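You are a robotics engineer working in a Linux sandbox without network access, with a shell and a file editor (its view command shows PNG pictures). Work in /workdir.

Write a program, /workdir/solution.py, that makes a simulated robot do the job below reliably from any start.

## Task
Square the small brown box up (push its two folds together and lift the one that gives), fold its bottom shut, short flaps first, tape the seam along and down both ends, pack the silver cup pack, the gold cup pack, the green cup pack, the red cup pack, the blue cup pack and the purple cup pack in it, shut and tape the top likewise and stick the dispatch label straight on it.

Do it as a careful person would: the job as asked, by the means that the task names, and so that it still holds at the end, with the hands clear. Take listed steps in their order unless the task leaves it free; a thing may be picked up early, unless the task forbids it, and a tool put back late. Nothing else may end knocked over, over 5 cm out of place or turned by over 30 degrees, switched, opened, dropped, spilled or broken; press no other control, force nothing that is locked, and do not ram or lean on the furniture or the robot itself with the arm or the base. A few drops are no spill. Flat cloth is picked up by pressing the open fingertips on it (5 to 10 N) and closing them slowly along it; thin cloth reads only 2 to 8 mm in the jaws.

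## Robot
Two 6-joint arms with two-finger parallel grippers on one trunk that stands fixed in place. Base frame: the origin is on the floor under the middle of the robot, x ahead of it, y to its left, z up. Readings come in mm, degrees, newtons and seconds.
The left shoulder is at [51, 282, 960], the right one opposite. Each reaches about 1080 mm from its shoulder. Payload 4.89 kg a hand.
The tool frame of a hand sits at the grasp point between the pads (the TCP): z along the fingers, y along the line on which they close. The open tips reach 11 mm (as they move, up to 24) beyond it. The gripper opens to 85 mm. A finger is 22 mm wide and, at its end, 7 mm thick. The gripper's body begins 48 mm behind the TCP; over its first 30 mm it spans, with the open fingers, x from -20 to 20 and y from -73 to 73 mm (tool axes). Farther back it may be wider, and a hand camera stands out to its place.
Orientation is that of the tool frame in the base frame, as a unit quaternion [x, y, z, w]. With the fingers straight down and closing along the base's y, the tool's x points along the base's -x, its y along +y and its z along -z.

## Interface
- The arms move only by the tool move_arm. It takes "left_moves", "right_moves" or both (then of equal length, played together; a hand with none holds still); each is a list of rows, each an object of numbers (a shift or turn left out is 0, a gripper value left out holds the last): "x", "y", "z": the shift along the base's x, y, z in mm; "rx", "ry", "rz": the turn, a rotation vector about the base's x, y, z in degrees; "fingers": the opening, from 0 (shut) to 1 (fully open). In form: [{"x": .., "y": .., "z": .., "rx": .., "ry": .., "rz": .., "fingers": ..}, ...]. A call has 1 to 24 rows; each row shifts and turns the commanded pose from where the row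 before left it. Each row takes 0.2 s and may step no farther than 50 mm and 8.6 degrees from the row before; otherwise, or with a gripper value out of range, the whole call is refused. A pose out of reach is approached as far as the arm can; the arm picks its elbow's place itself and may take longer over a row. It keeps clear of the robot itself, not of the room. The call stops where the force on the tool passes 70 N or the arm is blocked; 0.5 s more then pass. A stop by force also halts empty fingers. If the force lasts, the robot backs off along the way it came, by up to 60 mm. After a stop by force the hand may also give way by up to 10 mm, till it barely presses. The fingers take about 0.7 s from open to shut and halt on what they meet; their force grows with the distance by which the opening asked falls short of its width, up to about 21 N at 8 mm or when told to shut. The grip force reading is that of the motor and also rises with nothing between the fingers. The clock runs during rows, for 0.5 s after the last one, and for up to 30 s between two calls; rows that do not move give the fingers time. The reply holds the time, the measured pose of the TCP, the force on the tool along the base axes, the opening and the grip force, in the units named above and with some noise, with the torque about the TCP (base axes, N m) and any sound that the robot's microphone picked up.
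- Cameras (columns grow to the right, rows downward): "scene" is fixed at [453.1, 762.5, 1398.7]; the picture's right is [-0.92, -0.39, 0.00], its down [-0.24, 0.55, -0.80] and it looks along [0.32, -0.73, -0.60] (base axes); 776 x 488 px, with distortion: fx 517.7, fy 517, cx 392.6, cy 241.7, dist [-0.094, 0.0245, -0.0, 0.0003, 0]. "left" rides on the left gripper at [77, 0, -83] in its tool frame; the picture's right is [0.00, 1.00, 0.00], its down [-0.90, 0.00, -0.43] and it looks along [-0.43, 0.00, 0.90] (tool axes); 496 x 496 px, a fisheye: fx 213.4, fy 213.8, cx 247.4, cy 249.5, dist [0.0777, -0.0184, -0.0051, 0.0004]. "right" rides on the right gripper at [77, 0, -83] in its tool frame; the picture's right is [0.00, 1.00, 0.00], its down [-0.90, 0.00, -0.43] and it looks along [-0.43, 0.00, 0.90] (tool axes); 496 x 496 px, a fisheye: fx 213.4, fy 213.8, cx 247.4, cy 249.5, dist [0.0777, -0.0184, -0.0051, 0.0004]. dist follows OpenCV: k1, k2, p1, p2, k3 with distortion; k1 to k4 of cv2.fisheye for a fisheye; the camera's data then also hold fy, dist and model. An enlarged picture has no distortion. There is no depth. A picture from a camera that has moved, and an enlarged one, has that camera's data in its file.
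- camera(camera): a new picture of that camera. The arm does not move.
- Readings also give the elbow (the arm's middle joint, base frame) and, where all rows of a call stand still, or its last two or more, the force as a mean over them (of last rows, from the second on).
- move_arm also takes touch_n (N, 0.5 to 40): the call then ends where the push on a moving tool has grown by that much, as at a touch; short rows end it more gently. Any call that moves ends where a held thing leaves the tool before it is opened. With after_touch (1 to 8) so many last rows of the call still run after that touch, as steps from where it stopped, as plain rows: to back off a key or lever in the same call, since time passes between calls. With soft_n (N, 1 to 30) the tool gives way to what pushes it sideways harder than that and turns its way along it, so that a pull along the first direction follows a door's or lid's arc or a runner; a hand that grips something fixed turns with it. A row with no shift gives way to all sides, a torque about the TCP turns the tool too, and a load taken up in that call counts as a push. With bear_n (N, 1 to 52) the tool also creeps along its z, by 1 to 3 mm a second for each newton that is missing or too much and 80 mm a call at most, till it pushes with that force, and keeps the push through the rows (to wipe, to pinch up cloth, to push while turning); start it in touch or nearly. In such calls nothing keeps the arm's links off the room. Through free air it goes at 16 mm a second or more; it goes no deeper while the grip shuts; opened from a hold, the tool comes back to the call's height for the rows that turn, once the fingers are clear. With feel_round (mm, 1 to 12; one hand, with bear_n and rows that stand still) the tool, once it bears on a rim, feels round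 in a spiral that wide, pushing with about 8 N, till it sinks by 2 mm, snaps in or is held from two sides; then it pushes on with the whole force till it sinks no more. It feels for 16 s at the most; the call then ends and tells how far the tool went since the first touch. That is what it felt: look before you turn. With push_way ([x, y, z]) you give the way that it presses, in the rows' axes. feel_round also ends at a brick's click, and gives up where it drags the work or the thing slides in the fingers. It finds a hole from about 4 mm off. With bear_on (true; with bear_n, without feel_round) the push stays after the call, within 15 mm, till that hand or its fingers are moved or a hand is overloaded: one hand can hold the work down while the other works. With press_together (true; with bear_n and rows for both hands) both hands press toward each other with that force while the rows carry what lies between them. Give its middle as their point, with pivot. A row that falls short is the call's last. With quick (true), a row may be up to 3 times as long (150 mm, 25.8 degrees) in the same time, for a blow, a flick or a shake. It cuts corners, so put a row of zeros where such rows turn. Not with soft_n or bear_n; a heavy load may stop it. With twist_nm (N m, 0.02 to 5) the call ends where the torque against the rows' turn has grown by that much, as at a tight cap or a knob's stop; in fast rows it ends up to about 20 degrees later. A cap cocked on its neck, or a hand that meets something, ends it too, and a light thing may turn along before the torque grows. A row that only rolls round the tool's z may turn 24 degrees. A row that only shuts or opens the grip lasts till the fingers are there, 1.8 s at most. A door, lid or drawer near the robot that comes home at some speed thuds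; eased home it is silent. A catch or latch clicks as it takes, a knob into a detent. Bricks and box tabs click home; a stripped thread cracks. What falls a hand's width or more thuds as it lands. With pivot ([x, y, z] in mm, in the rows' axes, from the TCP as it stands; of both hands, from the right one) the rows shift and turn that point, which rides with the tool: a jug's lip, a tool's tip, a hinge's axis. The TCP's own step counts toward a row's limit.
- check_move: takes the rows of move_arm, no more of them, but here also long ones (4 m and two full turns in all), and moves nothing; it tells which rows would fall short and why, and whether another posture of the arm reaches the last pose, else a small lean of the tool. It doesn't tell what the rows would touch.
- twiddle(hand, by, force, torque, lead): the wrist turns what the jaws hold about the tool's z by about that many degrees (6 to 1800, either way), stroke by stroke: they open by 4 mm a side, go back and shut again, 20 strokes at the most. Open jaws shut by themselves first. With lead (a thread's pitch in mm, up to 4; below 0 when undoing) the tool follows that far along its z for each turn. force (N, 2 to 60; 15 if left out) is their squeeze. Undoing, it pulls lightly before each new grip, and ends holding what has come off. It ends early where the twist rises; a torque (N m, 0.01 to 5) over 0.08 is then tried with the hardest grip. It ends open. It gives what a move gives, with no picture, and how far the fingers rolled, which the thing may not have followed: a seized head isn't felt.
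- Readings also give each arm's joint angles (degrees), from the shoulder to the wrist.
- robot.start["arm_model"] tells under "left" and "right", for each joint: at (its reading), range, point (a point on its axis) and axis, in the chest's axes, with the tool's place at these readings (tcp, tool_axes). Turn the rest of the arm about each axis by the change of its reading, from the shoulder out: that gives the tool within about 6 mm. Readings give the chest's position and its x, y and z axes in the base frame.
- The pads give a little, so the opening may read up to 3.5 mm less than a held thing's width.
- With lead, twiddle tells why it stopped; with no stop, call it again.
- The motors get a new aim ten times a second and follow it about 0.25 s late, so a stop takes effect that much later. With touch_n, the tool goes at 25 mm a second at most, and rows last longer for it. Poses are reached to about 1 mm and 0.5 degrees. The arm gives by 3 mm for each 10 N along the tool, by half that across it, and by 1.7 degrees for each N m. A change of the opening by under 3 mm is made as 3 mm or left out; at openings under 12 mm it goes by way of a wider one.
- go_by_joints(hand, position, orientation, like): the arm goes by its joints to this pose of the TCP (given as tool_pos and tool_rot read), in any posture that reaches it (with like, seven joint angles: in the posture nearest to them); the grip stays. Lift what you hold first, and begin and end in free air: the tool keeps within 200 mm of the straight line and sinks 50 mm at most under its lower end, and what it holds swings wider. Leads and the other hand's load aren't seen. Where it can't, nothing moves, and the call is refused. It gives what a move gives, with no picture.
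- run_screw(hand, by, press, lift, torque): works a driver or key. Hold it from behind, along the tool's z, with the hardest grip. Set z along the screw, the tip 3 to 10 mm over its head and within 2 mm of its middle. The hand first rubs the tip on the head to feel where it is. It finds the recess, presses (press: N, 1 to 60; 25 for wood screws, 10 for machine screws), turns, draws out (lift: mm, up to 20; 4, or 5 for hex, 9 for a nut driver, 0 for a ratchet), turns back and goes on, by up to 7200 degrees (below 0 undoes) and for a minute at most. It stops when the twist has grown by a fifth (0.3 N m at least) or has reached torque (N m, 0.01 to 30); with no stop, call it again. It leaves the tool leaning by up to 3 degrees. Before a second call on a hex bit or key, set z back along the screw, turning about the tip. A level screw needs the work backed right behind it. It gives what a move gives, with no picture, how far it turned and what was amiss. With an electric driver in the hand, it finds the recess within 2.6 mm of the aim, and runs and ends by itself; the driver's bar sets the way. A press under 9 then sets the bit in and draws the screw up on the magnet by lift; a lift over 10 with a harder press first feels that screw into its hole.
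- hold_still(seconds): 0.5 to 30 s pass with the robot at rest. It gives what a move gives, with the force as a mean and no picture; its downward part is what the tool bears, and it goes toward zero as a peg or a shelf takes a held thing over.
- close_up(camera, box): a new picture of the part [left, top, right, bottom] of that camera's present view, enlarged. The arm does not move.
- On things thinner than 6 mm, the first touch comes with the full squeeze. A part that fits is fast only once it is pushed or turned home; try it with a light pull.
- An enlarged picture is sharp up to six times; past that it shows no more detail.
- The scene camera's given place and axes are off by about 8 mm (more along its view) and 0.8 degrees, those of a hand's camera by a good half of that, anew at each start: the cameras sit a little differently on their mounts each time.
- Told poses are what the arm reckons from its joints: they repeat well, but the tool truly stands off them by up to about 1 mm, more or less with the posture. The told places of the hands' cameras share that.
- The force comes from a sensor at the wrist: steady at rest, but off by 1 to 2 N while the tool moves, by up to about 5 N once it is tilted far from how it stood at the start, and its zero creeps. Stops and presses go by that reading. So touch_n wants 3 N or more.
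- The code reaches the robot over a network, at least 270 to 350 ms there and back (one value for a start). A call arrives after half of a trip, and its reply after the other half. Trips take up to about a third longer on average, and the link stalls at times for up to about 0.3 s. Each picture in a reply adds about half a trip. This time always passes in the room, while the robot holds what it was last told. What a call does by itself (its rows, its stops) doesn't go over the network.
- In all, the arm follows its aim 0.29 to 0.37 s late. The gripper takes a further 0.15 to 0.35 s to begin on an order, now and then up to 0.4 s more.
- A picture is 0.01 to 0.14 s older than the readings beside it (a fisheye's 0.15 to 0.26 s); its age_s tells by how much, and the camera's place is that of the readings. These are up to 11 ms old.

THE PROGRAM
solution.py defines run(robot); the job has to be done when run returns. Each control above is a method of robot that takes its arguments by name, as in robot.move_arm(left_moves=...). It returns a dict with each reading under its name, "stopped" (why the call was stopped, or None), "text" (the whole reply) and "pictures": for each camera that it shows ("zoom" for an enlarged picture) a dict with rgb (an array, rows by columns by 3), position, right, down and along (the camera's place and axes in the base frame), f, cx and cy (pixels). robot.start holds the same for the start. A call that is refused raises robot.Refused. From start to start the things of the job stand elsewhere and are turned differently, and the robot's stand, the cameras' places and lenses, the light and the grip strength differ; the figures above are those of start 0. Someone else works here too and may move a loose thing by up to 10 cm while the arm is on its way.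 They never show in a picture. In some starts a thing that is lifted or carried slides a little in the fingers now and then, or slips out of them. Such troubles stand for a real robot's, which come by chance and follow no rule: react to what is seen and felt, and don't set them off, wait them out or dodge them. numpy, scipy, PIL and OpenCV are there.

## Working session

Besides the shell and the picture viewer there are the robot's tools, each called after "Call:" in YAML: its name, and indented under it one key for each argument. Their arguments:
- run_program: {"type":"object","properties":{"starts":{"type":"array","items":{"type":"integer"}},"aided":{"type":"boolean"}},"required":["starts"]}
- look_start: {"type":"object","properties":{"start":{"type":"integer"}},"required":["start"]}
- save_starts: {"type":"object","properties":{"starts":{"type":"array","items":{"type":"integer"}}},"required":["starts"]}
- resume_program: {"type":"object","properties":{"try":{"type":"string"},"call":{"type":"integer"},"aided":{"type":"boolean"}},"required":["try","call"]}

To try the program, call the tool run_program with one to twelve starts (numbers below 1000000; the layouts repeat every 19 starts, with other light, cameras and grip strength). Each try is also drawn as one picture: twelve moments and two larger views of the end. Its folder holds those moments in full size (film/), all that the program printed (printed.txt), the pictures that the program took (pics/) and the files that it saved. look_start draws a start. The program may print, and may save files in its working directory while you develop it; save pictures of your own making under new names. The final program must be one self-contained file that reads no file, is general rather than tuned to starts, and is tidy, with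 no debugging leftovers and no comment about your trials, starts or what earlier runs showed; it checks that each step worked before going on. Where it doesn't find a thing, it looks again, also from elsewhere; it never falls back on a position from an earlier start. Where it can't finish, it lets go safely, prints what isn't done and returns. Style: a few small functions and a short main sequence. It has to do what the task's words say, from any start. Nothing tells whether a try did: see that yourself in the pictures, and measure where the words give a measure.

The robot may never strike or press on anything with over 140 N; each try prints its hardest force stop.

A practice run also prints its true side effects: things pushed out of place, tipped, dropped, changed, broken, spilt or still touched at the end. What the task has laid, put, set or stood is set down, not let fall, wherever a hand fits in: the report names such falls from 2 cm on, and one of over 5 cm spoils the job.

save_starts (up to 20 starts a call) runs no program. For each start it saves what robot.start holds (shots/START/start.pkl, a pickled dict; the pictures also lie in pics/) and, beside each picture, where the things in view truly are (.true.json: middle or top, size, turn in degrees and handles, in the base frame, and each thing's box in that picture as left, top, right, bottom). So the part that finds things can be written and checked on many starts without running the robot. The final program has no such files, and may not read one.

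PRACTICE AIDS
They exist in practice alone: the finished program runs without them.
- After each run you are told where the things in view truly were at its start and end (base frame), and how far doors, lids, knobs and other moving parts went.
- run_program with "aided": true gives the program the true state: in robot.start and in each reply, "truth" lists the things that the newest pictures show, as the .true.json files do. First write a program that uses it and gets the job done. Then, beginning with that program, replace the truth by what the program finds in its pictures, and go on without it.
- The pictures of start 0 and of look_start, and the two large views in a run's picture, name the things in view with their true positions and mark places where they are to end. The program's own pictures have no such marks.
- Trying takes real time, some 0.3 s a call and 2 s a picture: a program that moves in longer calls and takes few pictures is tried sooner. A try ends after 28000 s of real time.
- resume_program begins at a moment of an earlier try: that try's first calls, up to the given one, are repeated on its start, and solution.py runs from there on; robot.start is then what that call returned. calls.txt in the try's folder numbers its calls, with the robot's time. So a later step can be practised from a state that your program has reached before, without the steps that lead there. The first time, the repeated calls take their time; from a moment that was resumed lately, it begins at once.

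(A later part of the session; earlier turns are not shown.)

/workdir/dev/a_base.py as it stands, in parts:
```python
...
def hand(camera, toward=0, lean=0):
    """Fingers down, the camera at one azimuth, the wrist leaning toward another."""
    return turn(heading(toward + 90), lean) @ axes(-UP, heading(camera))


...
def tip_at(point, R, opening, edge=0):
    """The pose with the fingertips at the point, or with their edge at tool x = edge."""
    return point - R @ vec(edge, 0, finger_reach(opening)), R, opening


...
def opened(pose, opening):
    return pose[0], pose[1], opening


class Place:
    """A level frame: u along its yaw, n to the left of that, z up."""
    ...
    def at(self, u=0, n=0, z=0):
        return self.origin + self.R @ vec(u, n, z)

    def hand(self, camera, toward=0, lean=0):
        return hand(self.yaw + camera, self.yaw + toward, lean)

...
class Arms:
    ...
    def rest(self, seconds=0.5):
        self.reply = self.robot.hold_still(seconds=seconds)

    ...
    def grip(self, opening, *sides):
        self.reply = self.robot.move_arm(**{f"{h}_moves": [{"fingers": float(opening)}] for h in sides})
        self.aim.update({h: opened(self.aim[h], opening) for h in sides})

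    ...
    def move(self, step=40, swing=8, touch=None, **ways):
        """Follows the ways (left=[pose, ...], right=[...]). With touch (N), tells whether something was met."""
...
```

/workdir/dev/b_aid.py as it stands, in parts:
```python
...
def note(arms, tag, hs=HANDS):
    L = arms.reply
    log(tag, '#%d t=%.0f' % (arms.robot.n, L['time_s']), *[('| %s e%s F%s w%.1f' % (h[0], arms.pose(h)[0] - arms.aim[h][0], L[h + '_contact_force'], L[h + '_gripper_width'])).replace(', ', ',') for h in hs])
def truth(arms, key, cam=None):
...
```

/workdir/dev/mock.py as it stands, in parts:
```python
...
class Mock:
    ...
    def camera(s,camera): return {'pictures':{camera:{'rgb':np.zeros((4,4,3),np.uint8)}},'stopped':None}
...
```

```bash
cd /workdir/dev; cat b_aid.py build.py dry.py exp.py pic.py mont.py tv.py; ls ../runs/039_start25 ../runs/039_start25/pics | tail -30
```

```text
import json, pickle, base64
from PIL import Image
LOG = open('log.txt', 'w')
np.set_printoptions(precision=1, suppress=True, linewidth=200)
RESUME = None
STOP_AT = None
def log(*a):
    LOG.write(' '.join(str(x) for x in a) + '\n'); LOG.flush()
def note(arms, tag, hs=HANDS):
    L = arms.reply
    log(tag, '#%d t=%.0f' % (arms.robot.n, L['time_s']), *[('| %s e%s F%s w%.1f' % (h[0], arms.pose(h)[0] - arms.aim[h][0], L[h + '_contact_force'], L[h + '_gripper_width'])).replace(', ', ',') for h in hs])
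def truth(arms, key, cam=None):
    if cam: arms.robot.camera(camera=cam)
    T = arms.robot.T
    if not T: return
    if key == 'box':
        t = T.get('small brown box inside', {}); u = T.get('small brown box', {})
        log('     T#%d' % arms.robot.n, ' '.join('%s=%.0f' % (''.join(w[0] for w in n.split()[3:]), t['now']) for n, t in sorted(T.items()) if 'now' in t), '| in', t.get('top'), t.get('yaw'), '| front', u.get('centre'), u.get('yaw'), u.get('tilt'))
    else:
        for n, t in T.items():
            if key in n and (key != 'red' or 'cup' in n): log('     T#%d' % arms.robot.n, n, *[t[k] for k in ('centre', 'yaw', 'tilt', 'handles') if k in t])
def snap(arms, name, *cams, keys=()):
    for c in cams or ('scene',): arms.robot.camera(camera=c)
    log('   snap', name, '#%d' % arms.robot.n)
    for k in keys or (name,): truth(arms, k)
def true_seat(arms):
    t = arms.robot.T.get('red tape gun')
    if not t or 'handles' not in t: return None
    p, R, _ = arms.pose('left'); G = R @ GRASP[1].T; o = p - G @ GRASP[0]
    h, c = (np.array(t['handles'][0]) - o) @ G, (np.array(t['centre']) - o) @ G
    return 'h%s c%s swing %.1f' % (h, c - (93.5, 17.5, 0), np.degrees(np.arctan2(c[2] - h[2], c[0] - h[0])))
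def true_sag(arms):
    p = arms.pose('right')[0]; c = [(np.array(t['centre']) + (0, 0, 20) - p, t['tilt']) for n, t in arms.robot.T.items() if 'cup pack' in n]
    return '%s t%s' % min(c, key=lambda a: np.linalg.norm(a[0])) if c else None
class Tap:
    """logs stops and sounds of every call"""
    def __init__(s, r): s.r = r; s.start = r.start; s.Refused = r.Refused; s.n = 0; s.T = {}; s.last = ''
    def __getattr__(s, n):
        def f(**k):
            r = getattr(s.r, n)(**k); s.n += 1
            if n in ('camera', 'close_up'):
                if s.last != 'camera': s.T = {}
                s.T.update({t['name']: t for t in r.get('truth', []) or []})
            s.last = n
            extra = [l[:150] for l in r.get('text', '').split('\n') if l and not l.startswith(('time_s', 'left', 'right', 'chest', 'stop'))] if n not in ('camera', 'close_up') else []
            if r.get('stopped'): extra.append(r['stopped'][:90])
            if extra: log('   ! #%d' % s.n, n, r.get('time_s'), *extra)
            return r
        return f
def begin(arms, bench, todo):
    P = lambda p: p and (*p.origin.tolist(), float(p.yaw))
    state = dict(mount=arms.mount, cast=arms.cast, aim=arms.aim, step=len(STEPS) - len(todo), n=arms.robot.n, cups=bench.cups, wall_angle=bench.wall_angle,
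                 **{k: P(getattr(bench, k)) for k in ('gun', 'label', 'box')})
    pickle.dump(state, open('state%d.pkl' % state['step'], 'wb'))
    log('== STEP', state['step'], todo[0][0], '#%d' % arms.robot.n, 't=%.0f' % arms.reply['time_s'])
    if state['step'] == STOP_AT: raise SystemExit
def resumed(arms, todo):
    if not RESUME: return None
    s = pickle.loads(base64.b64decode(RESUME)); bench = Bench.__new__(Bench)
    arms.mount, arms.cast, arms.aim, arms.robot.n = s['mount'], s['cast'], s['aim'], s['n']
    bench.cups, bench.wall_angle = s['cups'], s['wall_angle']
    for k in ('gun', 'label', 'box'): setattr(bench, k, s[k] and Place(*s[k]))
    del todo[:s['step']]
    return bench
"""build.py [final] [resume=RUN:STEP] [stop=STEP]"""
import sys,re,base64,pickle,glob,os
os.chdir('/workdir/dev'); A=dict((a.split('=')+[''])[:2] for a in sys.argv[1:])
F=['a_base.py','b_aid.py','b_eyes.py','c_find.py','d_steps.py','e_main.py']
if 'final' in A:
    F.remove('b_aid.py'); out=[]
    for l in ''.join(open(f).read() for f in F).split('\n'):
        if '# dev: ' in l: out.append(re.match(' *',l)[0]+l.split('# dev: ')[1])
        elif not l.endswith('# dev'): out.append(l)
    s='\n'.join(out)
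else:
    s=''.join(open(f).read() for f in F)
    if 'resume' in A:
        r,k=A['resume'].split(':'); d=glob.glob(f'/workdir/runs/{r}*')[0]; b=open(f'{d}/state{k}.pkl','rb').read()
        s=s.replace('RESUME = None','RESUME = %r'%base64.b64encode(b).decode()); print('resume',os.path.basename(d),'call',pickle.loads(b)['n'])
    if 'stop' in A: s=s.replace('STOP_AT = None','STOP_AT = '+A['stop']).replace("raise SystemExit","raise Trouble('stop')")
open(A.get('out','/workdir/solution.py'),'w').write(s); compile(s,'s','exec'); print(len(s.split('\n')),'lines')
"""dry.py [layouts] : kinematic dry run with stubbed vision; -v lists each call"""
import sys,os,io,json,glob,re,contextlib,numpy as np
from multiprocessing import Pool
import mock,lay
GUNS={1:(694,541,-10)}
for f in glob.glob('/workdir/runs/036_*/truth.json'):
    g=json.load(open(f))['red tape gun']; GUNS[int(f.split('start')[1].split('/')[0])%19]=(*g['handles'][0][:2],g['yaw'])
if os.path.exists('/workdir/dev/guns.json'): GUNS.update({int(k):v for k,v in json.load(open('/workdir/dev/guns.json')).items()})
def one(L):
    os.makedirs(f'/tmp/mock{L}',exist_ok=True); os.chdir(f'/tmp/mock{L}')
    g={}; exec(open('/workdir/solution.py').read(),g); m=mock.Mock(); m.obst.pop('cups'); T=lay.truth(L); P=g['Place']; vec=g['vec']
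    b=T['small brown box inside']; y=np.radians(b['yaw']); c=np.array(b['top'][:2])+44.5*np.array([-np.sin(y),np.cos(y)]); yaw=b['yaw']+180
    S={'flat':P(*(vec(*c,740)-90*g['heading'](yaw)),yaw)}
    gun=GUNS.get(L,(c[0]-30,c[1]+290,-12)); l=T['dispatch label']
    def locate(views,solids,colour,guess,*a):
        if colour=='brown': return S['flat']
        if colour=='red': return P(*gun[:2],769,gun[2])
        return P(*l['centre'],l['yaw']+90) if guess.origin[2]==815 else guess
    sr=g['slide_route']; ofb=g['on_flat_box']
    def on_flat(f,h):
        if h==60: S['flat']=f
        return ofb(f,h)
    g.update(locate=locate,on_flat_box=on_flat,locate_box=lambda v,s,guess,size:(guess,size),search=lambda *a:(0,0,0),fit=lambda v,m,start,*a:(np.array(start,float),1),
      locate_cups=lambda v,cols,mid,half:{k:(vec(*T[k+' cup pack']['centre'][:2],740) if mid[2]==740 else mid) for k in cols},
      feel=lambda arms,free,guess,f,gv:(arms.move(left=[free,guess],step=6,swing=4),0)[1],require=lambda *a:None,truth=lambda *a:None,snap=lambda *a,**k:None,handle_seat=lambda a:np.zeros(4),cup_sag=lambda a:0,round_tops=lambda *a:(np.ones(1),0))
    class FV:
        tint=0
        def sample(s,*a): return np.zeros((2,2,2))
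        pixels=local=lambda s,*a:0
    g['Arms'].views=lambda s,*h:[FV() for _ in h]
    g['Arms'].heard=property(lambda s:['rip','snap'],lambda s,v:None)
    w=g['Arms'].width; g['Arms'].width=lambda s,h:w(s,h) or 22
    bg=g['begin']
    def begin(a,b,t):
        print('STEP',t[0][0]); bg(a,b,t); m.obst.pop('box',0)
        if 'label' in t[0][0] or 'tape the top' in t[0][0]: m.obst['box']=([-134,-94,-103],[134,94,3],b.box)
        if 'tape the bottom' in t[0][0]: m.obst['box']=([-134,-94,-192],[134,94,3],b.box)
        m.obst['leaflet']=([925,0,740],[1100,420,760])
        m.obst['gun']=([65,-45,-29],[250,80,29],b.gun); m.obst['handle']=([-60,-12,-29],[72,12,18],b.gun)
        if 'tape' in t[0][0]: m.obst.pop('gun'); m.obst.pop('handle')
        m.obst['feeder']=([-33,-60,-75],[87,60,0],b.label)
    g['begin']=begin
    out=io.StringIO()
    with contextlib.redirect_stdout(out): g['run'](m)
    lines=out.getvalue().split('\n'); open('calls.txt','w').write(out.getvalue()); bad=[]; step='survey'
    for ln in lines:
        if ln.startswith('STEP'): step=ln[5:]
        elif ln and ln[0].isdigit():
            cl=float(ln.split('clear ')[1].split()[0]); e=max(int(x) for x in re.findall(r'\.\.(\d+)',ln)); st=max(int(x) for x in re.findall(r'step(\d+)',ln)); s5=min(float(x) for x in re.findall(r's5=([\d.]+)',ln))
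            if 'SHORT' in ln or cl<8 or e>147 or st>26 or s5<0.2: bad.append(f'   [{step}] {ln}')
        elif ln: bad.append(ln)
    route=[x for x in open('log.txt') if 'route' in x]
    return f'layout {L} t={m.t:.0f} gun{tuple(int(x) for x in gun)} '+''.join(route).rstrip()+''.join('\n'+x for x in bad[:12])
if __name__=='__main__':
    for r in Pool(os.cpu_count()).imap(one,[int(a) for a in sys.argv[1:]] or range(19)): print(r,flush=True)
"""exp.py RUN STEP file : solution.py = dev build + file (which defines go(arms, bench)); for resume_program at any call"""
import sys,subprocess
subprocess.run(['python3','/workdir/dev/build.py',f'resume={sys.argv[1]}:{sys.argv[2]}'])
s=open('/workdir/solution.py').read()+'\n'+open(sys.argv[3]).read()+'''
def run(robot):
    arms = Arms(robot); arms.robot = Tap(robot); aim = dict(arms.aim)
    bench = resumed(arms, list(STEPS)); arms.aim = aim; arms.robot.n = 0
    try: go(arms, bench)
    except Trouble as t: log("TROUBLE", t)
'''
open('/workdir/solution.py','w').write(s)
#!/usr/bin/env python3
"""pic.py RUN call... -> paths of the pictures of these calls"""
import sys,glob,os
def pics(run):
    d=glob.glob(f'/workdir/runs/{run}*')[0]
    calls=[int(l.split()[0]) for l in open(d+'/calls.txt') if l.split()[-1] in('camera','close_up')]
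    fs=sorted((f for f in glob.glob(d+'/pics/*.png') if not os.path.basename(f).startswith('000')),key=lambda f:int(os.path.basename(f).split('_')[0]))
    return dict(zip(calls[-len(fs):],fs))
if __name__=='__main__':
    P=pics(sys.argv[1]); print(*([P[int(c)] for c in sys.argv[2:]] or [f'{k}:{os.path.basename(v)}' for k,v in P.items()]))
#!/usr/bin/env python3
import sys,glob
from PIL import Image,ImageDraw
# mont.py cols width files...
cols=int(sys.argv[1]); w=int(sys.argv[2]); fs=sys.argv[3:]
ims=[Image.open(f).convert('RGB') for f in fs]
ims=[i.resize((w,int(i.height*w/i.width)),Image.LANCZOS) for i in ims]
rows=[ims[i:i+cols] for i in range(0,len(ims),cols)]
H=sum(max(i.height for i in r) for r in rows)
W=Image.new('RGB',(w*cols,H)); y=0;k=0
for r in rows:
    for j,i in enumerate(r):
        ImageDraw.Draw(i).text((3,3),fs[k].split('/')[-1][:-4],fill=(255,255,0)); k+=1
        W.paste(i,(j*w,y))
    y+=max(i.height for i in r)
W.save('/tmp/m.png')
import sys,json,time,numpy as np,cv2
from PIL import Image
import vis
exec(open('/workdir/dev/a_base.py').read()); exec(open('/workdir/dev/b_eyes.py').read())
np.set_printoptions(precision=1,suppress=True,linewidth=200)
S=(38,40,42,46,48,50,51,53)
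def V(path,mount=None,cast=None):
    side='left' if path.endswith('_l') else 'right'
    return View(vis.load(path),side,np.zeros(6) if mount is None else mount[side],np.zeros(2) if cast is None else cast[side])
def truth(s): return json.load(open(f'/workdir/runs/036_start{s}/truth.json'))
def flat_true(T):
    b=T['small brown box']; yaw=b['yaw']+180; return np.r_[(np.array(b['centre'])-90*heading(yaw))[:2],yaw]
def draw(v,solids,colour=None,reach=3,scale=2):
    im=cv2.resize(np.asarray(v.picture['rgb']),None,fx=scale,fy=scale,interpolation=cv2.INTER_CUBIC)
    for s in solids:
        B,o=v.outline(s)
        for p in v.pixels(B@s): cv2.circle(im,tuple(((p+.5)*scale-.5).round().astype(int).tolist()),1,(0,255,0),-1)
        if colour:
            for p in v.border(s,colour,reach)[1]: cv2.circle(im,tuple(((p+.5)*scale-.5).round().astype(int).tolist()),1,(255,0,255),-1)
    return im
def show(ims,cols,width):
    ims=[cv2.resize(i,(width,int(width*i.shape[0]/i.shape[1])),interpolation=cv2.INTER_AREA) for i in ims]
    while len(ims)%cols: ims.append(ims[0]*0)
    Image.fromarray(np.vstack([np.hstack(ims[i:i+cols]) for i in range(0,len(ims),cols)])).save('/tmp/m.png')
from pic import pics
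def log(*a): print(*a)
def PV(run,call,cal=True):
    import pickle,glob
    f=pics(run)[call]; side='left' if 'left' in f else 'right'; st=sorted(glob.glob(f.split('/pics')[0]+'/state*.pkl'))
    s=pickle.load(open(st[0],'rb')) if cal and st else None
    return View(vis.load(f[:-4]),side,s['mount'][side] if s else np.zeros(6),s['cast'][side] if s else np.zeros(2))
def tool_of(v):
    p=v.picture; C=np.array([p[k] for k in('right','down','along')]); T=np.array([[0,1,0],unit(vec(-.9,0,-.43)),unit(vec(-.43,0,.9))]); R=C.T@T
    return p['position']-R@vec(77,0,-83),R
../runs/039_start25:
calls.txt
film
film.png
log.txt
pics
printed.txt
solution.py

../runs/039_start25/pics:
497_scene.json
497_scene.png
498_zoom.json
498_zoom.png
501_scene.json
501_scene.png
504_scene.json
504_scene.png
505_right.json
505_right.png
521_scene.json
521_scene.png
522_right.json
522_right.png
523_left.json
523_left.png
```

```bash
cd /workdir/dev; ./mont.py 3 600 ../runs/039_start25/pics/{498_zoom,505_right,522_right,523_left,521_scene,504_scene}.png
```

```text
(no output)
```

View /tmp/m.png

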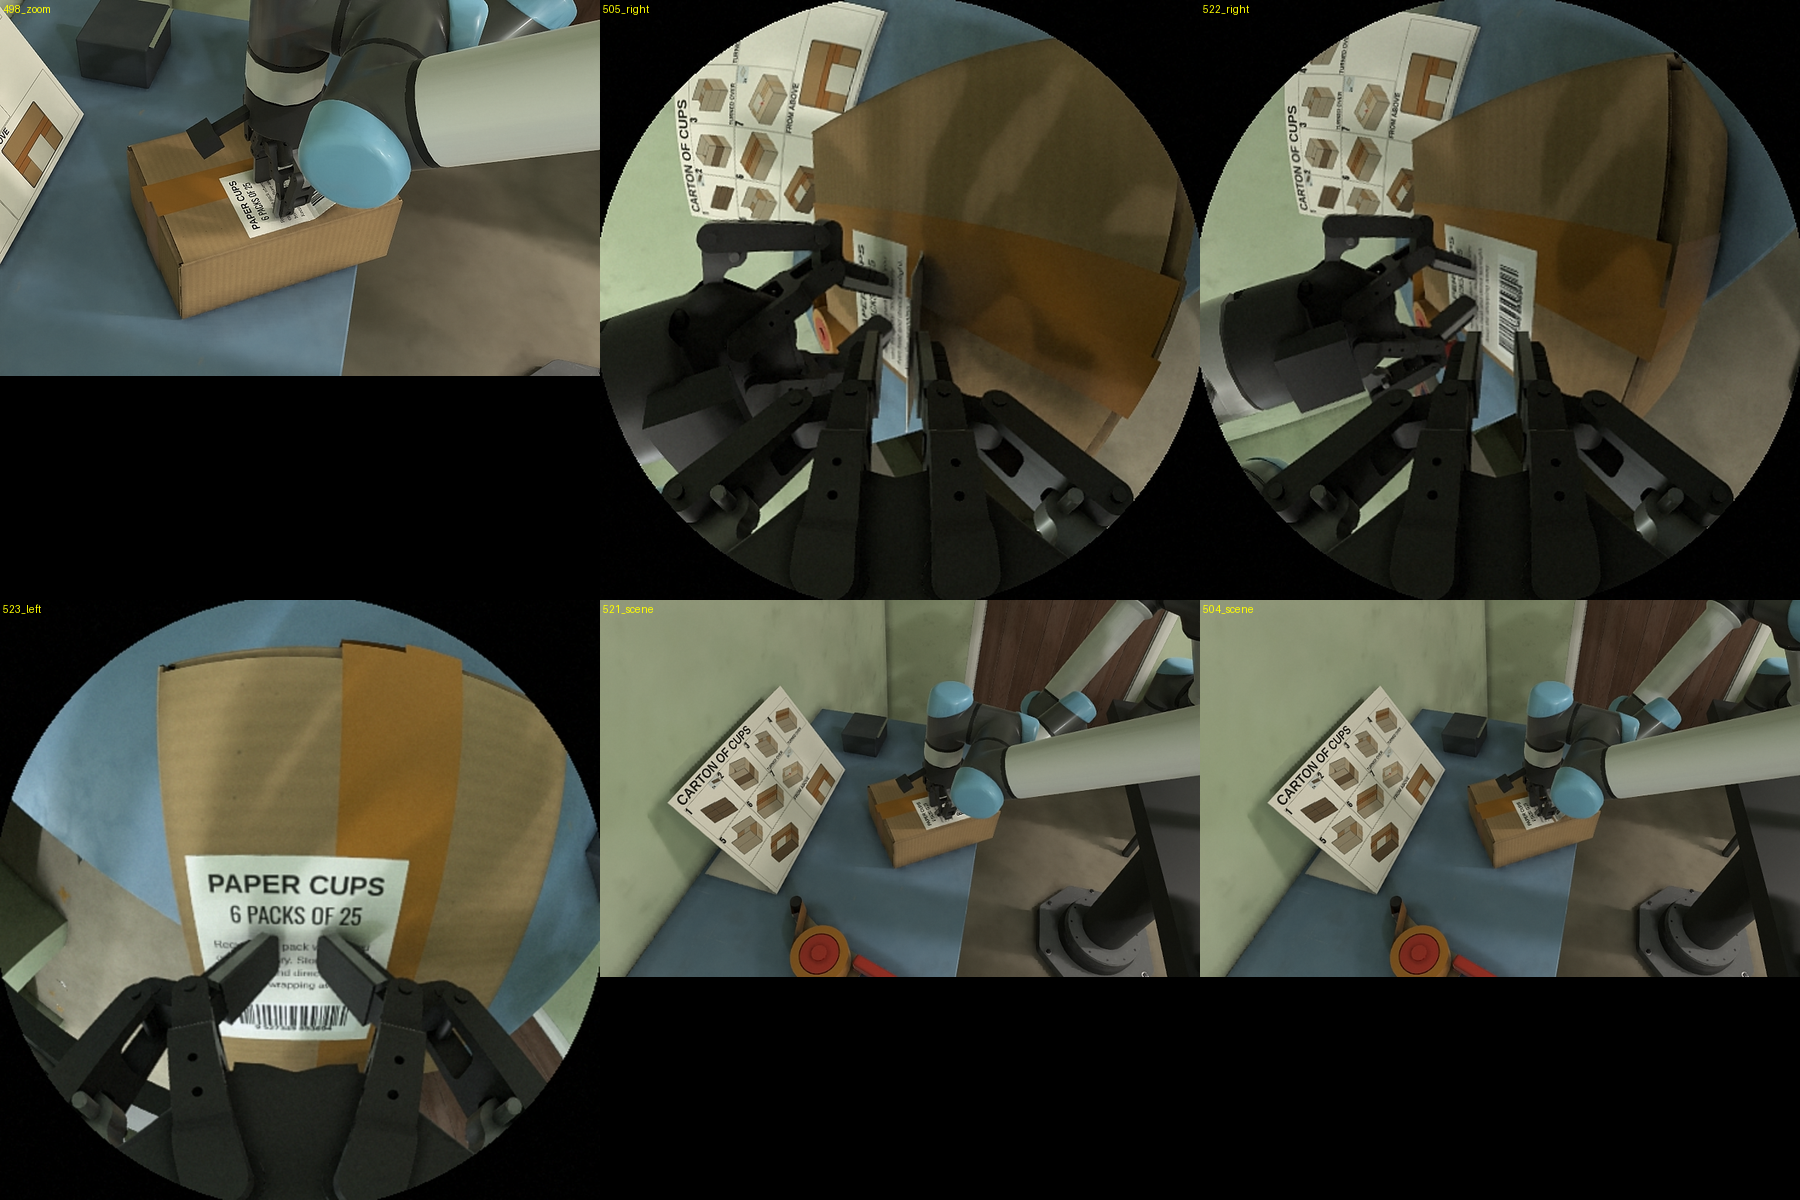

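```bash
cd /workdir/dev; cat > /tmp/x.py <<'EOF'
def go(arms, bench):
    spot = Place(*bench.box.at(0, 40), bench.box.yaw); at = partial(pinch, spot, 0)
    def dab(u, z): return tip_at(spot.at(u, 0, z), spot.hand(0), 0.6)
    def see(tag):
        arms.rest(); note(arms, tag); truth(arms, 'dispatch', 'scene')
    arms.aim['right'] = opened(arms.aim['right'], 0); arms.aim['left'] = opened(arms.aim['left'], 0.6)
    see('start')
    arms.move(left=[dab(16, 13), dab(16, -8)], step=6); see('held')
    arms.move(right=[at(-36, 24, 36)], step=3); see('lifted'); arms.robot.camera(camera='right')
    arms.grip(0.18, 'right'); see('open'); arms.robot.camera(camera='right')
    for u, z in ((-38, 24.5), (-40, 25), (-42, 25.5), (-44, 26), (-46, 26.5), (-48, 27), (-50, 27.5), (-52, 28), (-55, 28.5), (-58, 29), (-62, 30), (-66, 31), (-75, 33)):
        arms.move(right=[at(u, z, 36, 0.18)], step=2); arms.rest(); note(arms, 'pull %d' % u)
        if u in (-44, -52): arms.robot.camera(camera='right')
    see('pulled'); arms.robot.camera(camera='right'); arms.robot.camera(camera='left')
EOF
python3 exp.py 038_start25 8 /tmp/x.py; grep -n -A30 "STEP 8" ../runs/038_start25/log.txt | cut -c1-200
```

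```text
resume 038_start25 call 422
1268 lines
200:== STEP 8 stick the label on #422 t=902
201-   locate white [ 942.1 -129.8    0.1] 1.0
202-     T#425 dispatch label [940.0, -130.0, 815.0] -90.0 0
203-     T#425 label feeder [966.0, -130.0, 777.0] -90.0 0
204-label pinched 0 #428 t=915 | r e[ 3.4 -0.1  5.1] F[7.5,-0.6,6.4] w0.5
205-   snap label #432
206-     T#432 dispatch label [685.0, 180.0, 926.0] -55.0 35
207-dab #436 t=940 | l e[ 0.2 -1.8  9.2] F[-1.5,-2.5,8.5] w52.0
208-dab #438 t=944 | l e[ 0.8 -1.7 10.2] F[-0.7,-2.5,9.0] w52.0
209-dab #444 t=956 | l e[ 1.1 -1.2  8.6] F[-0.5,-1.2,7.8] w52.0
210-dab #446 t=960 | l e[ 0.7 -1.3  8.6] F[-0.5,-1.5,7.4] w52.0
211-dab #448 t=964 | l e[ 0.2 -1.7  8.9] F[-0.7,-1.4,7.4] w52.0
212-   locate white [651.3 134.2  54.6] 0.19
213-     T#454 dispatch label [587.0, -30.0, 1092.0] -150.0 103
214-TROUBLE the label is not straight on the box
215-     T#456 bbf=90 btf=90 bw=91 ftf=90 rtf=90 rw=89 | in None None | front [498.0, 108.0, 792.0] 76.0 90
```

Call:
resume_program:
  try: "038_start25"
  call: 439
  aided: true

```text
start 25: the program ran to its end; ended at 1002 s after 45 calls; force stops 0; side effects: cups label is still touched; picture: runs/040_start25/film.png
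truly, at the start (base frame, mm): small brown box middle [765.0, 290.0, 742.0], turned -90.0 degrees; silver cup pack middle [679.0, -92.0, 774.0], turned -90.0 degrees; small brown box inside top [720.0, 290.0, 833.0], turned -90.0 degrees; gold cup pack middle [745.0, -95.0, 774.0], turned -90.0 degrees; green cup pack middle [854.0, -76.0, 774.0], turned -6.0 degrees; red cup pack middle [607.0, -210.0, 774.0], turned 135.0 degrees; blue cup pack middle [738.0, -208.0, 774.0], turned 12.0 degrees; purple cup pack middle [872.0, -250.0, 774.0], turned -6.0 degrees; dispatch label middle [940.0, -130.0, 815.0], turned -90.0 degrees; small brown box back bottom flap middle [669.0, 110.0, 752.0], turned to 0.0 degrees (shut 90.0, open 0.0); small brown box front bottom flap middle [669.0, 290.0, 742.0], turned to 0.0 degrees (shut 90.0, open 0.0); small brown box left bottom flap middle [673.0, 330.0, 749.0], turned to 0.0 degrees (shut 90.0, open 0.0); small brown box back wall middle [765.0, 110.0, 752.0], turned to 178.0 degrees (shut 90.0, open 0.0); small brown box left wall middle [765.0, 330.0, 749.0], turned to 2.0 degrees (shut 90.0, open 0.0); small brown box back top flap middle [861.0, 110.0, 752.0], turned to 0.0 degrees (shut 90.0, open 0.0); small brown box front top flap middle [861.0, 290.0, 742.0], turned to 0.0 degrees (shut 90.0, open 0.0)
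truly, at the end (base frame, mm): small brown box middle [651.0, 220.0, 792.0], turned 35.0 degrees; dispatch label middle [676.0, 173.0, 845.0], turned -55.0 degrees; small brown box front top flap middle [677.0, 183.0, 843.0], turned to 90.3 degrees (shut 90.0, open 0.0); small brown box left top flap middle [634.0, 98.0, 839.0], turned to 90.0 degrees (shut 90.0, open 0.0); small brown box right top flap middle [776.0, 195.0, 839.0], turned to 90.3 degrees (shut 90.0, open 0.0); small brown box back top flap middle [733.0, 110.0, 843.0], turned to 90.2 degrees (shut 90.0, open 0.0); small brown box left wall middle [597.0, 70.0, 792.0], turned to 88.7 degrees (shut 90.0, open 0.0); small brown box right wall middle [813.0, 222.0, 792.0], turned to 88.7 degrees (shut 90.0, open 0.0); small brown box back wall middle [759.0, 72.0, 792.0], turned to 91.3 degrees (shut 90.0, open 0.0); red tape gun middle [791.0, 536.0, 769.0], turned -14.0 degrees; carton leaflet middle [1084.0, 220.0, 873.0], turned -90.0 degrees; label feeder middle [966.0, -130.0, 777.0], turned -90.0 degrees
truly, parts that move: small brown box back bottom flap turns from 90 (shut) to 0 (open) degrees: 0 at the start, 0 to 0 on the way, 0 at the end; small brown box front bottom flap turns from 90 (shut) to 0 (open) degrees: 0 at the start, 0 to 0 on the way, 0 at the end; small brown box left bottom flap turns from 90 (shut) to 0 (open) degrees: 0 at the start, 0 to 0 on the way, 0 at the end; small brown box back wall turns from 90 (shut) to 0 (open) degrees: 178 at the start, 91.3 to 178 on the way, 91.3 at the end; small brown box left wall turns from 90 (shut) to 0 (open) degrees: 2 at the start, 2 to 88.7 on the way, 88.7 at the end; small brown box back top flap turns from 90 (shut) to 0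 (open) degrees: 0 at the start, 0 to 90.2 on the way, 90.2 at the end; small brown box front top flap turns from 90 (shut) to 0 (open) degrees: 0 at the start, 0 to 90.3 on the way, 90.3 at the end; small brown box left top flap turns from 90 (shut) to 0 (open) degrees: 90 at the start, 89.9 to 90 on the way, 90 at the end
```

```bash
cd /workdir/dev; cat ../runs/040_start25/log.txt; ./mont.py 3 500 ../runs/040_start25/pics/*right.png
```

```text
start #1 t=946 | l e[ 0.   0.1 -0.2] F[-0.6,-0.5,-0.1] w51.2 | r e[0. 0. 0.] F[2.5,0.2,-1.8] w0.5
     T#2 dispatch label [679.0, 176.0, 859.0] -55.0 9
held #4 t=951 | l e[1.  0.3 8.7] F[-2.7,1.0,23.5] w54.0 | r e[ 0.   0.  -0.4] F[2.8,0.1,-4.7] w0.5
     T#5 dispatch label [679.0, 176.0, 859.0] -55.0 9
lifted #7 t=955 | l e[2.1 1.2 9.8] F[0.8,2.1,20.6] w50.5 | r e[-1.  -0.7  0.5] F[-1.0,-3.5,-2.5] w0.5
     T#8 dispatch label [680.0, 176.0, 863.0] -55.0 21
open #11 t=960 | l e[1.3 0.9 8.8] F[-0.2,1.4,18.8] w50.5 | r e[-1.4 -0.8  0.6] F[2.4,0.2,-1.6] w16.0
     T#12 dispatch label [679.0, 176.0, 859.0] -55.0 4
pull -38 #15 t=964 | l e[1.3 0.9 8.7] F[-0.2,1.3,18.9] w50.5 | r e[0.1 0.3 0.2] F[2.4,0.0,-1.6] w16.0
pull -40 #17 t=967 | l e[1.3 0.9 8.7] F[-0.1,1.1,18.8] w50.5 | r e[ 0.1 -0.1  0.2] F[2.2,0.0,-1.4] w16.0
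pull -42 #19 t=969 | l e[1.3 0.9 8.7] F[-0.5,1.3,19.0] w50.5 | r e[ 0.2  0.4 -0.2] F[2.5,0.3,-1.4] w16.0
pull -44 #21 t=972 | l e[1.3 0.9 8.7] F[-0.1,1.4,18.8] w50.5 | r e[-0.2  0.2 -0.3] F[2.3,0.5,-1.2] w16.0
pull -46 #24 t=976 | l e[1.3 0.9 8.7] F[-0.3,1.2,19.0] w50.5 | r e[-0.3 -0.2 -0.3] F[2.4,0.0,-1.3] w16.0
pull -48 #26 t=978 | l e[1.3 0.9 8.7] F[-0.4,1.1,19.0] w50.5 | r e[ 0.1 -0.4 -0.4] F[2.0,0.2,-1.8] w16.0
pull -50 #28 t=981 | l e[1.3 0.9 8.7] F[-0.5,1.3,19.0] w50.5 | r e[ 0.   0.2 -1. ] F[2.6,0.0,-1.7] w16.0
pull -52 #30 t=984 | l e[1.3 0.9 8.7] F[-0.2,1.3,18.9] w50.5 | r e[ 0.  -0.1 -0.9] F[2.2,0.1,-1.6] w16.0
pull -55 #33 t=987 | l e[1.3 0.9 8.6] F[-0.2,1.1,18.9] w50.5 | r e[-0.4 -0.6 -0.1] F[2.5,0.1,-1.8] w16.0
pull -58 #35 t=990 | l e[1.3 0.9 8.6] F[-0.5,1.3,18.7] w50.0 | r e[ 0.1 -0.2 -1.2] F[2.6,0.3,-1.2] w16.0
pull -62 #37 t=993 | l e[1.3 0.9 8.6] F[-0.4,1.2,18.7] w50.0 | r e[-0.2  0.4 -1.1] F[2.4,0.1,-1.5] w16.0
pull -66 #39 t=996 | l e[1.3 0.9 8.6] F[-0.4,1.2,18.8] w50.0 | r e[ 0.1 -0.7 -0.8] F[2.1,0.0,-1.1] w16.0
pull -75 #41 t=999 | l e[1.3 0.9 8.6] F[-0.6,1.3,18.7] w50.0 | r e[-0.4 -0.  -1.2] F[2.3,0.3,-2.0] w16.0
pulled #42 t=1000 | l e[1.3 0.9 8.6] F[-0.5,1.1,18.9] w50.0 | r e[-0.4 -0.  -1.2] F[2.6,0.4,-1.9] w16.0
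     T#43 dispatch label [676.0, 173.0, 845.0] -55.0 2
```

View /tmp/m.png

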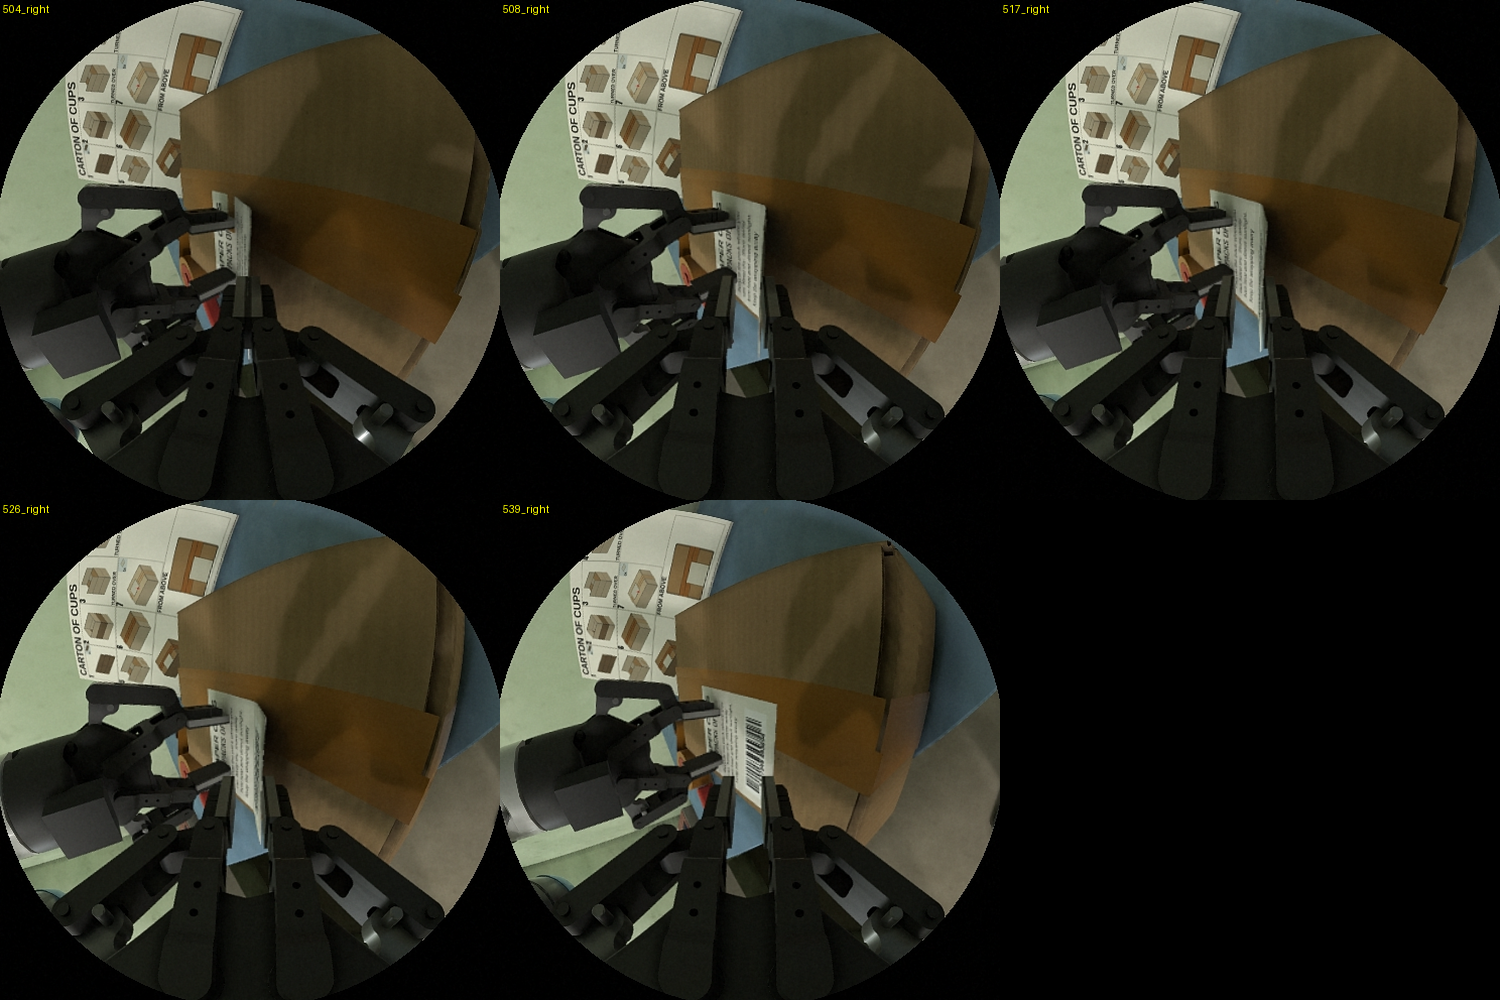

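```bash
cd /workdir/dev; for s in 22 25 26 33 37 46; do n=$(grep "snap label" ../runs/038_start$s/log.txt | sed 's/.*#//'); ./pic.py 038_start$s $n; grep -A1 "snap label" ../runs/038_start$s/log.txt | tail -1 >&2; grep "label pinched" ../runs/038_start$s/log.txt >&2; done > /tmp/l.txt; cat /tmp/l.txt; ./mont.py 3 500 $(cat /tmp/l.txt)
```

```text
/workdir/runs/038_start22/pics/486_left.png
/workdir/runs/038_start25/pics/484_left.png
/workdir/runs/038_start26/pics/477_left.png
/workdir/runs/038_start33/pics/472_left.png
/workdir/runs/038_start37/pics/467_left.png
/workdir/runs/038_start46/pics/488_left.png     T#434 dispatch label [686.0, 180.0, 926.0] -55.0 35
label pinched 0 #430 t=916 | r e[1.5 0.2 5.5] F[5.3,1.3,9.2] w0.8
     T#432 dispatch label [685.0, 180.0, 926.0] -55.0 35
label pinched 0 #428 t=915 | r e[ 3.4 -0.1  5.1] F[7.5,-0.6,6.4] w0.5
     T#423 dispatch label [686.0, 183.0, 925.0] -54.0 35
label pinched 0 #419 t=898 | r e[1.  0.1 5.6] F[6.1,-2.0,6.3] w1.4
     T#419 dispatch label [685.0, 183.0, 925.0] -55.0 35
label pinched 0 #415 t=916 | r e[2.3 1.3 5.4] F[3.4,0.6,7.8] w0.3
     T#414 dispatch label [684.0, 184.0, 927.0] -54.0 35
label pinched 0 #410 t=910 | r e[ 1.6 -0.1  7.3] F[6.7,-0.1,7.0] w0.3
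     T#436 dispatch label [688.0, 185.0, 925.0] -55.0 35
label pinched 0 #432 t=900 | r e[1.6 0.7 5.3] F[4.9,1.0,10.9] w1.2
```

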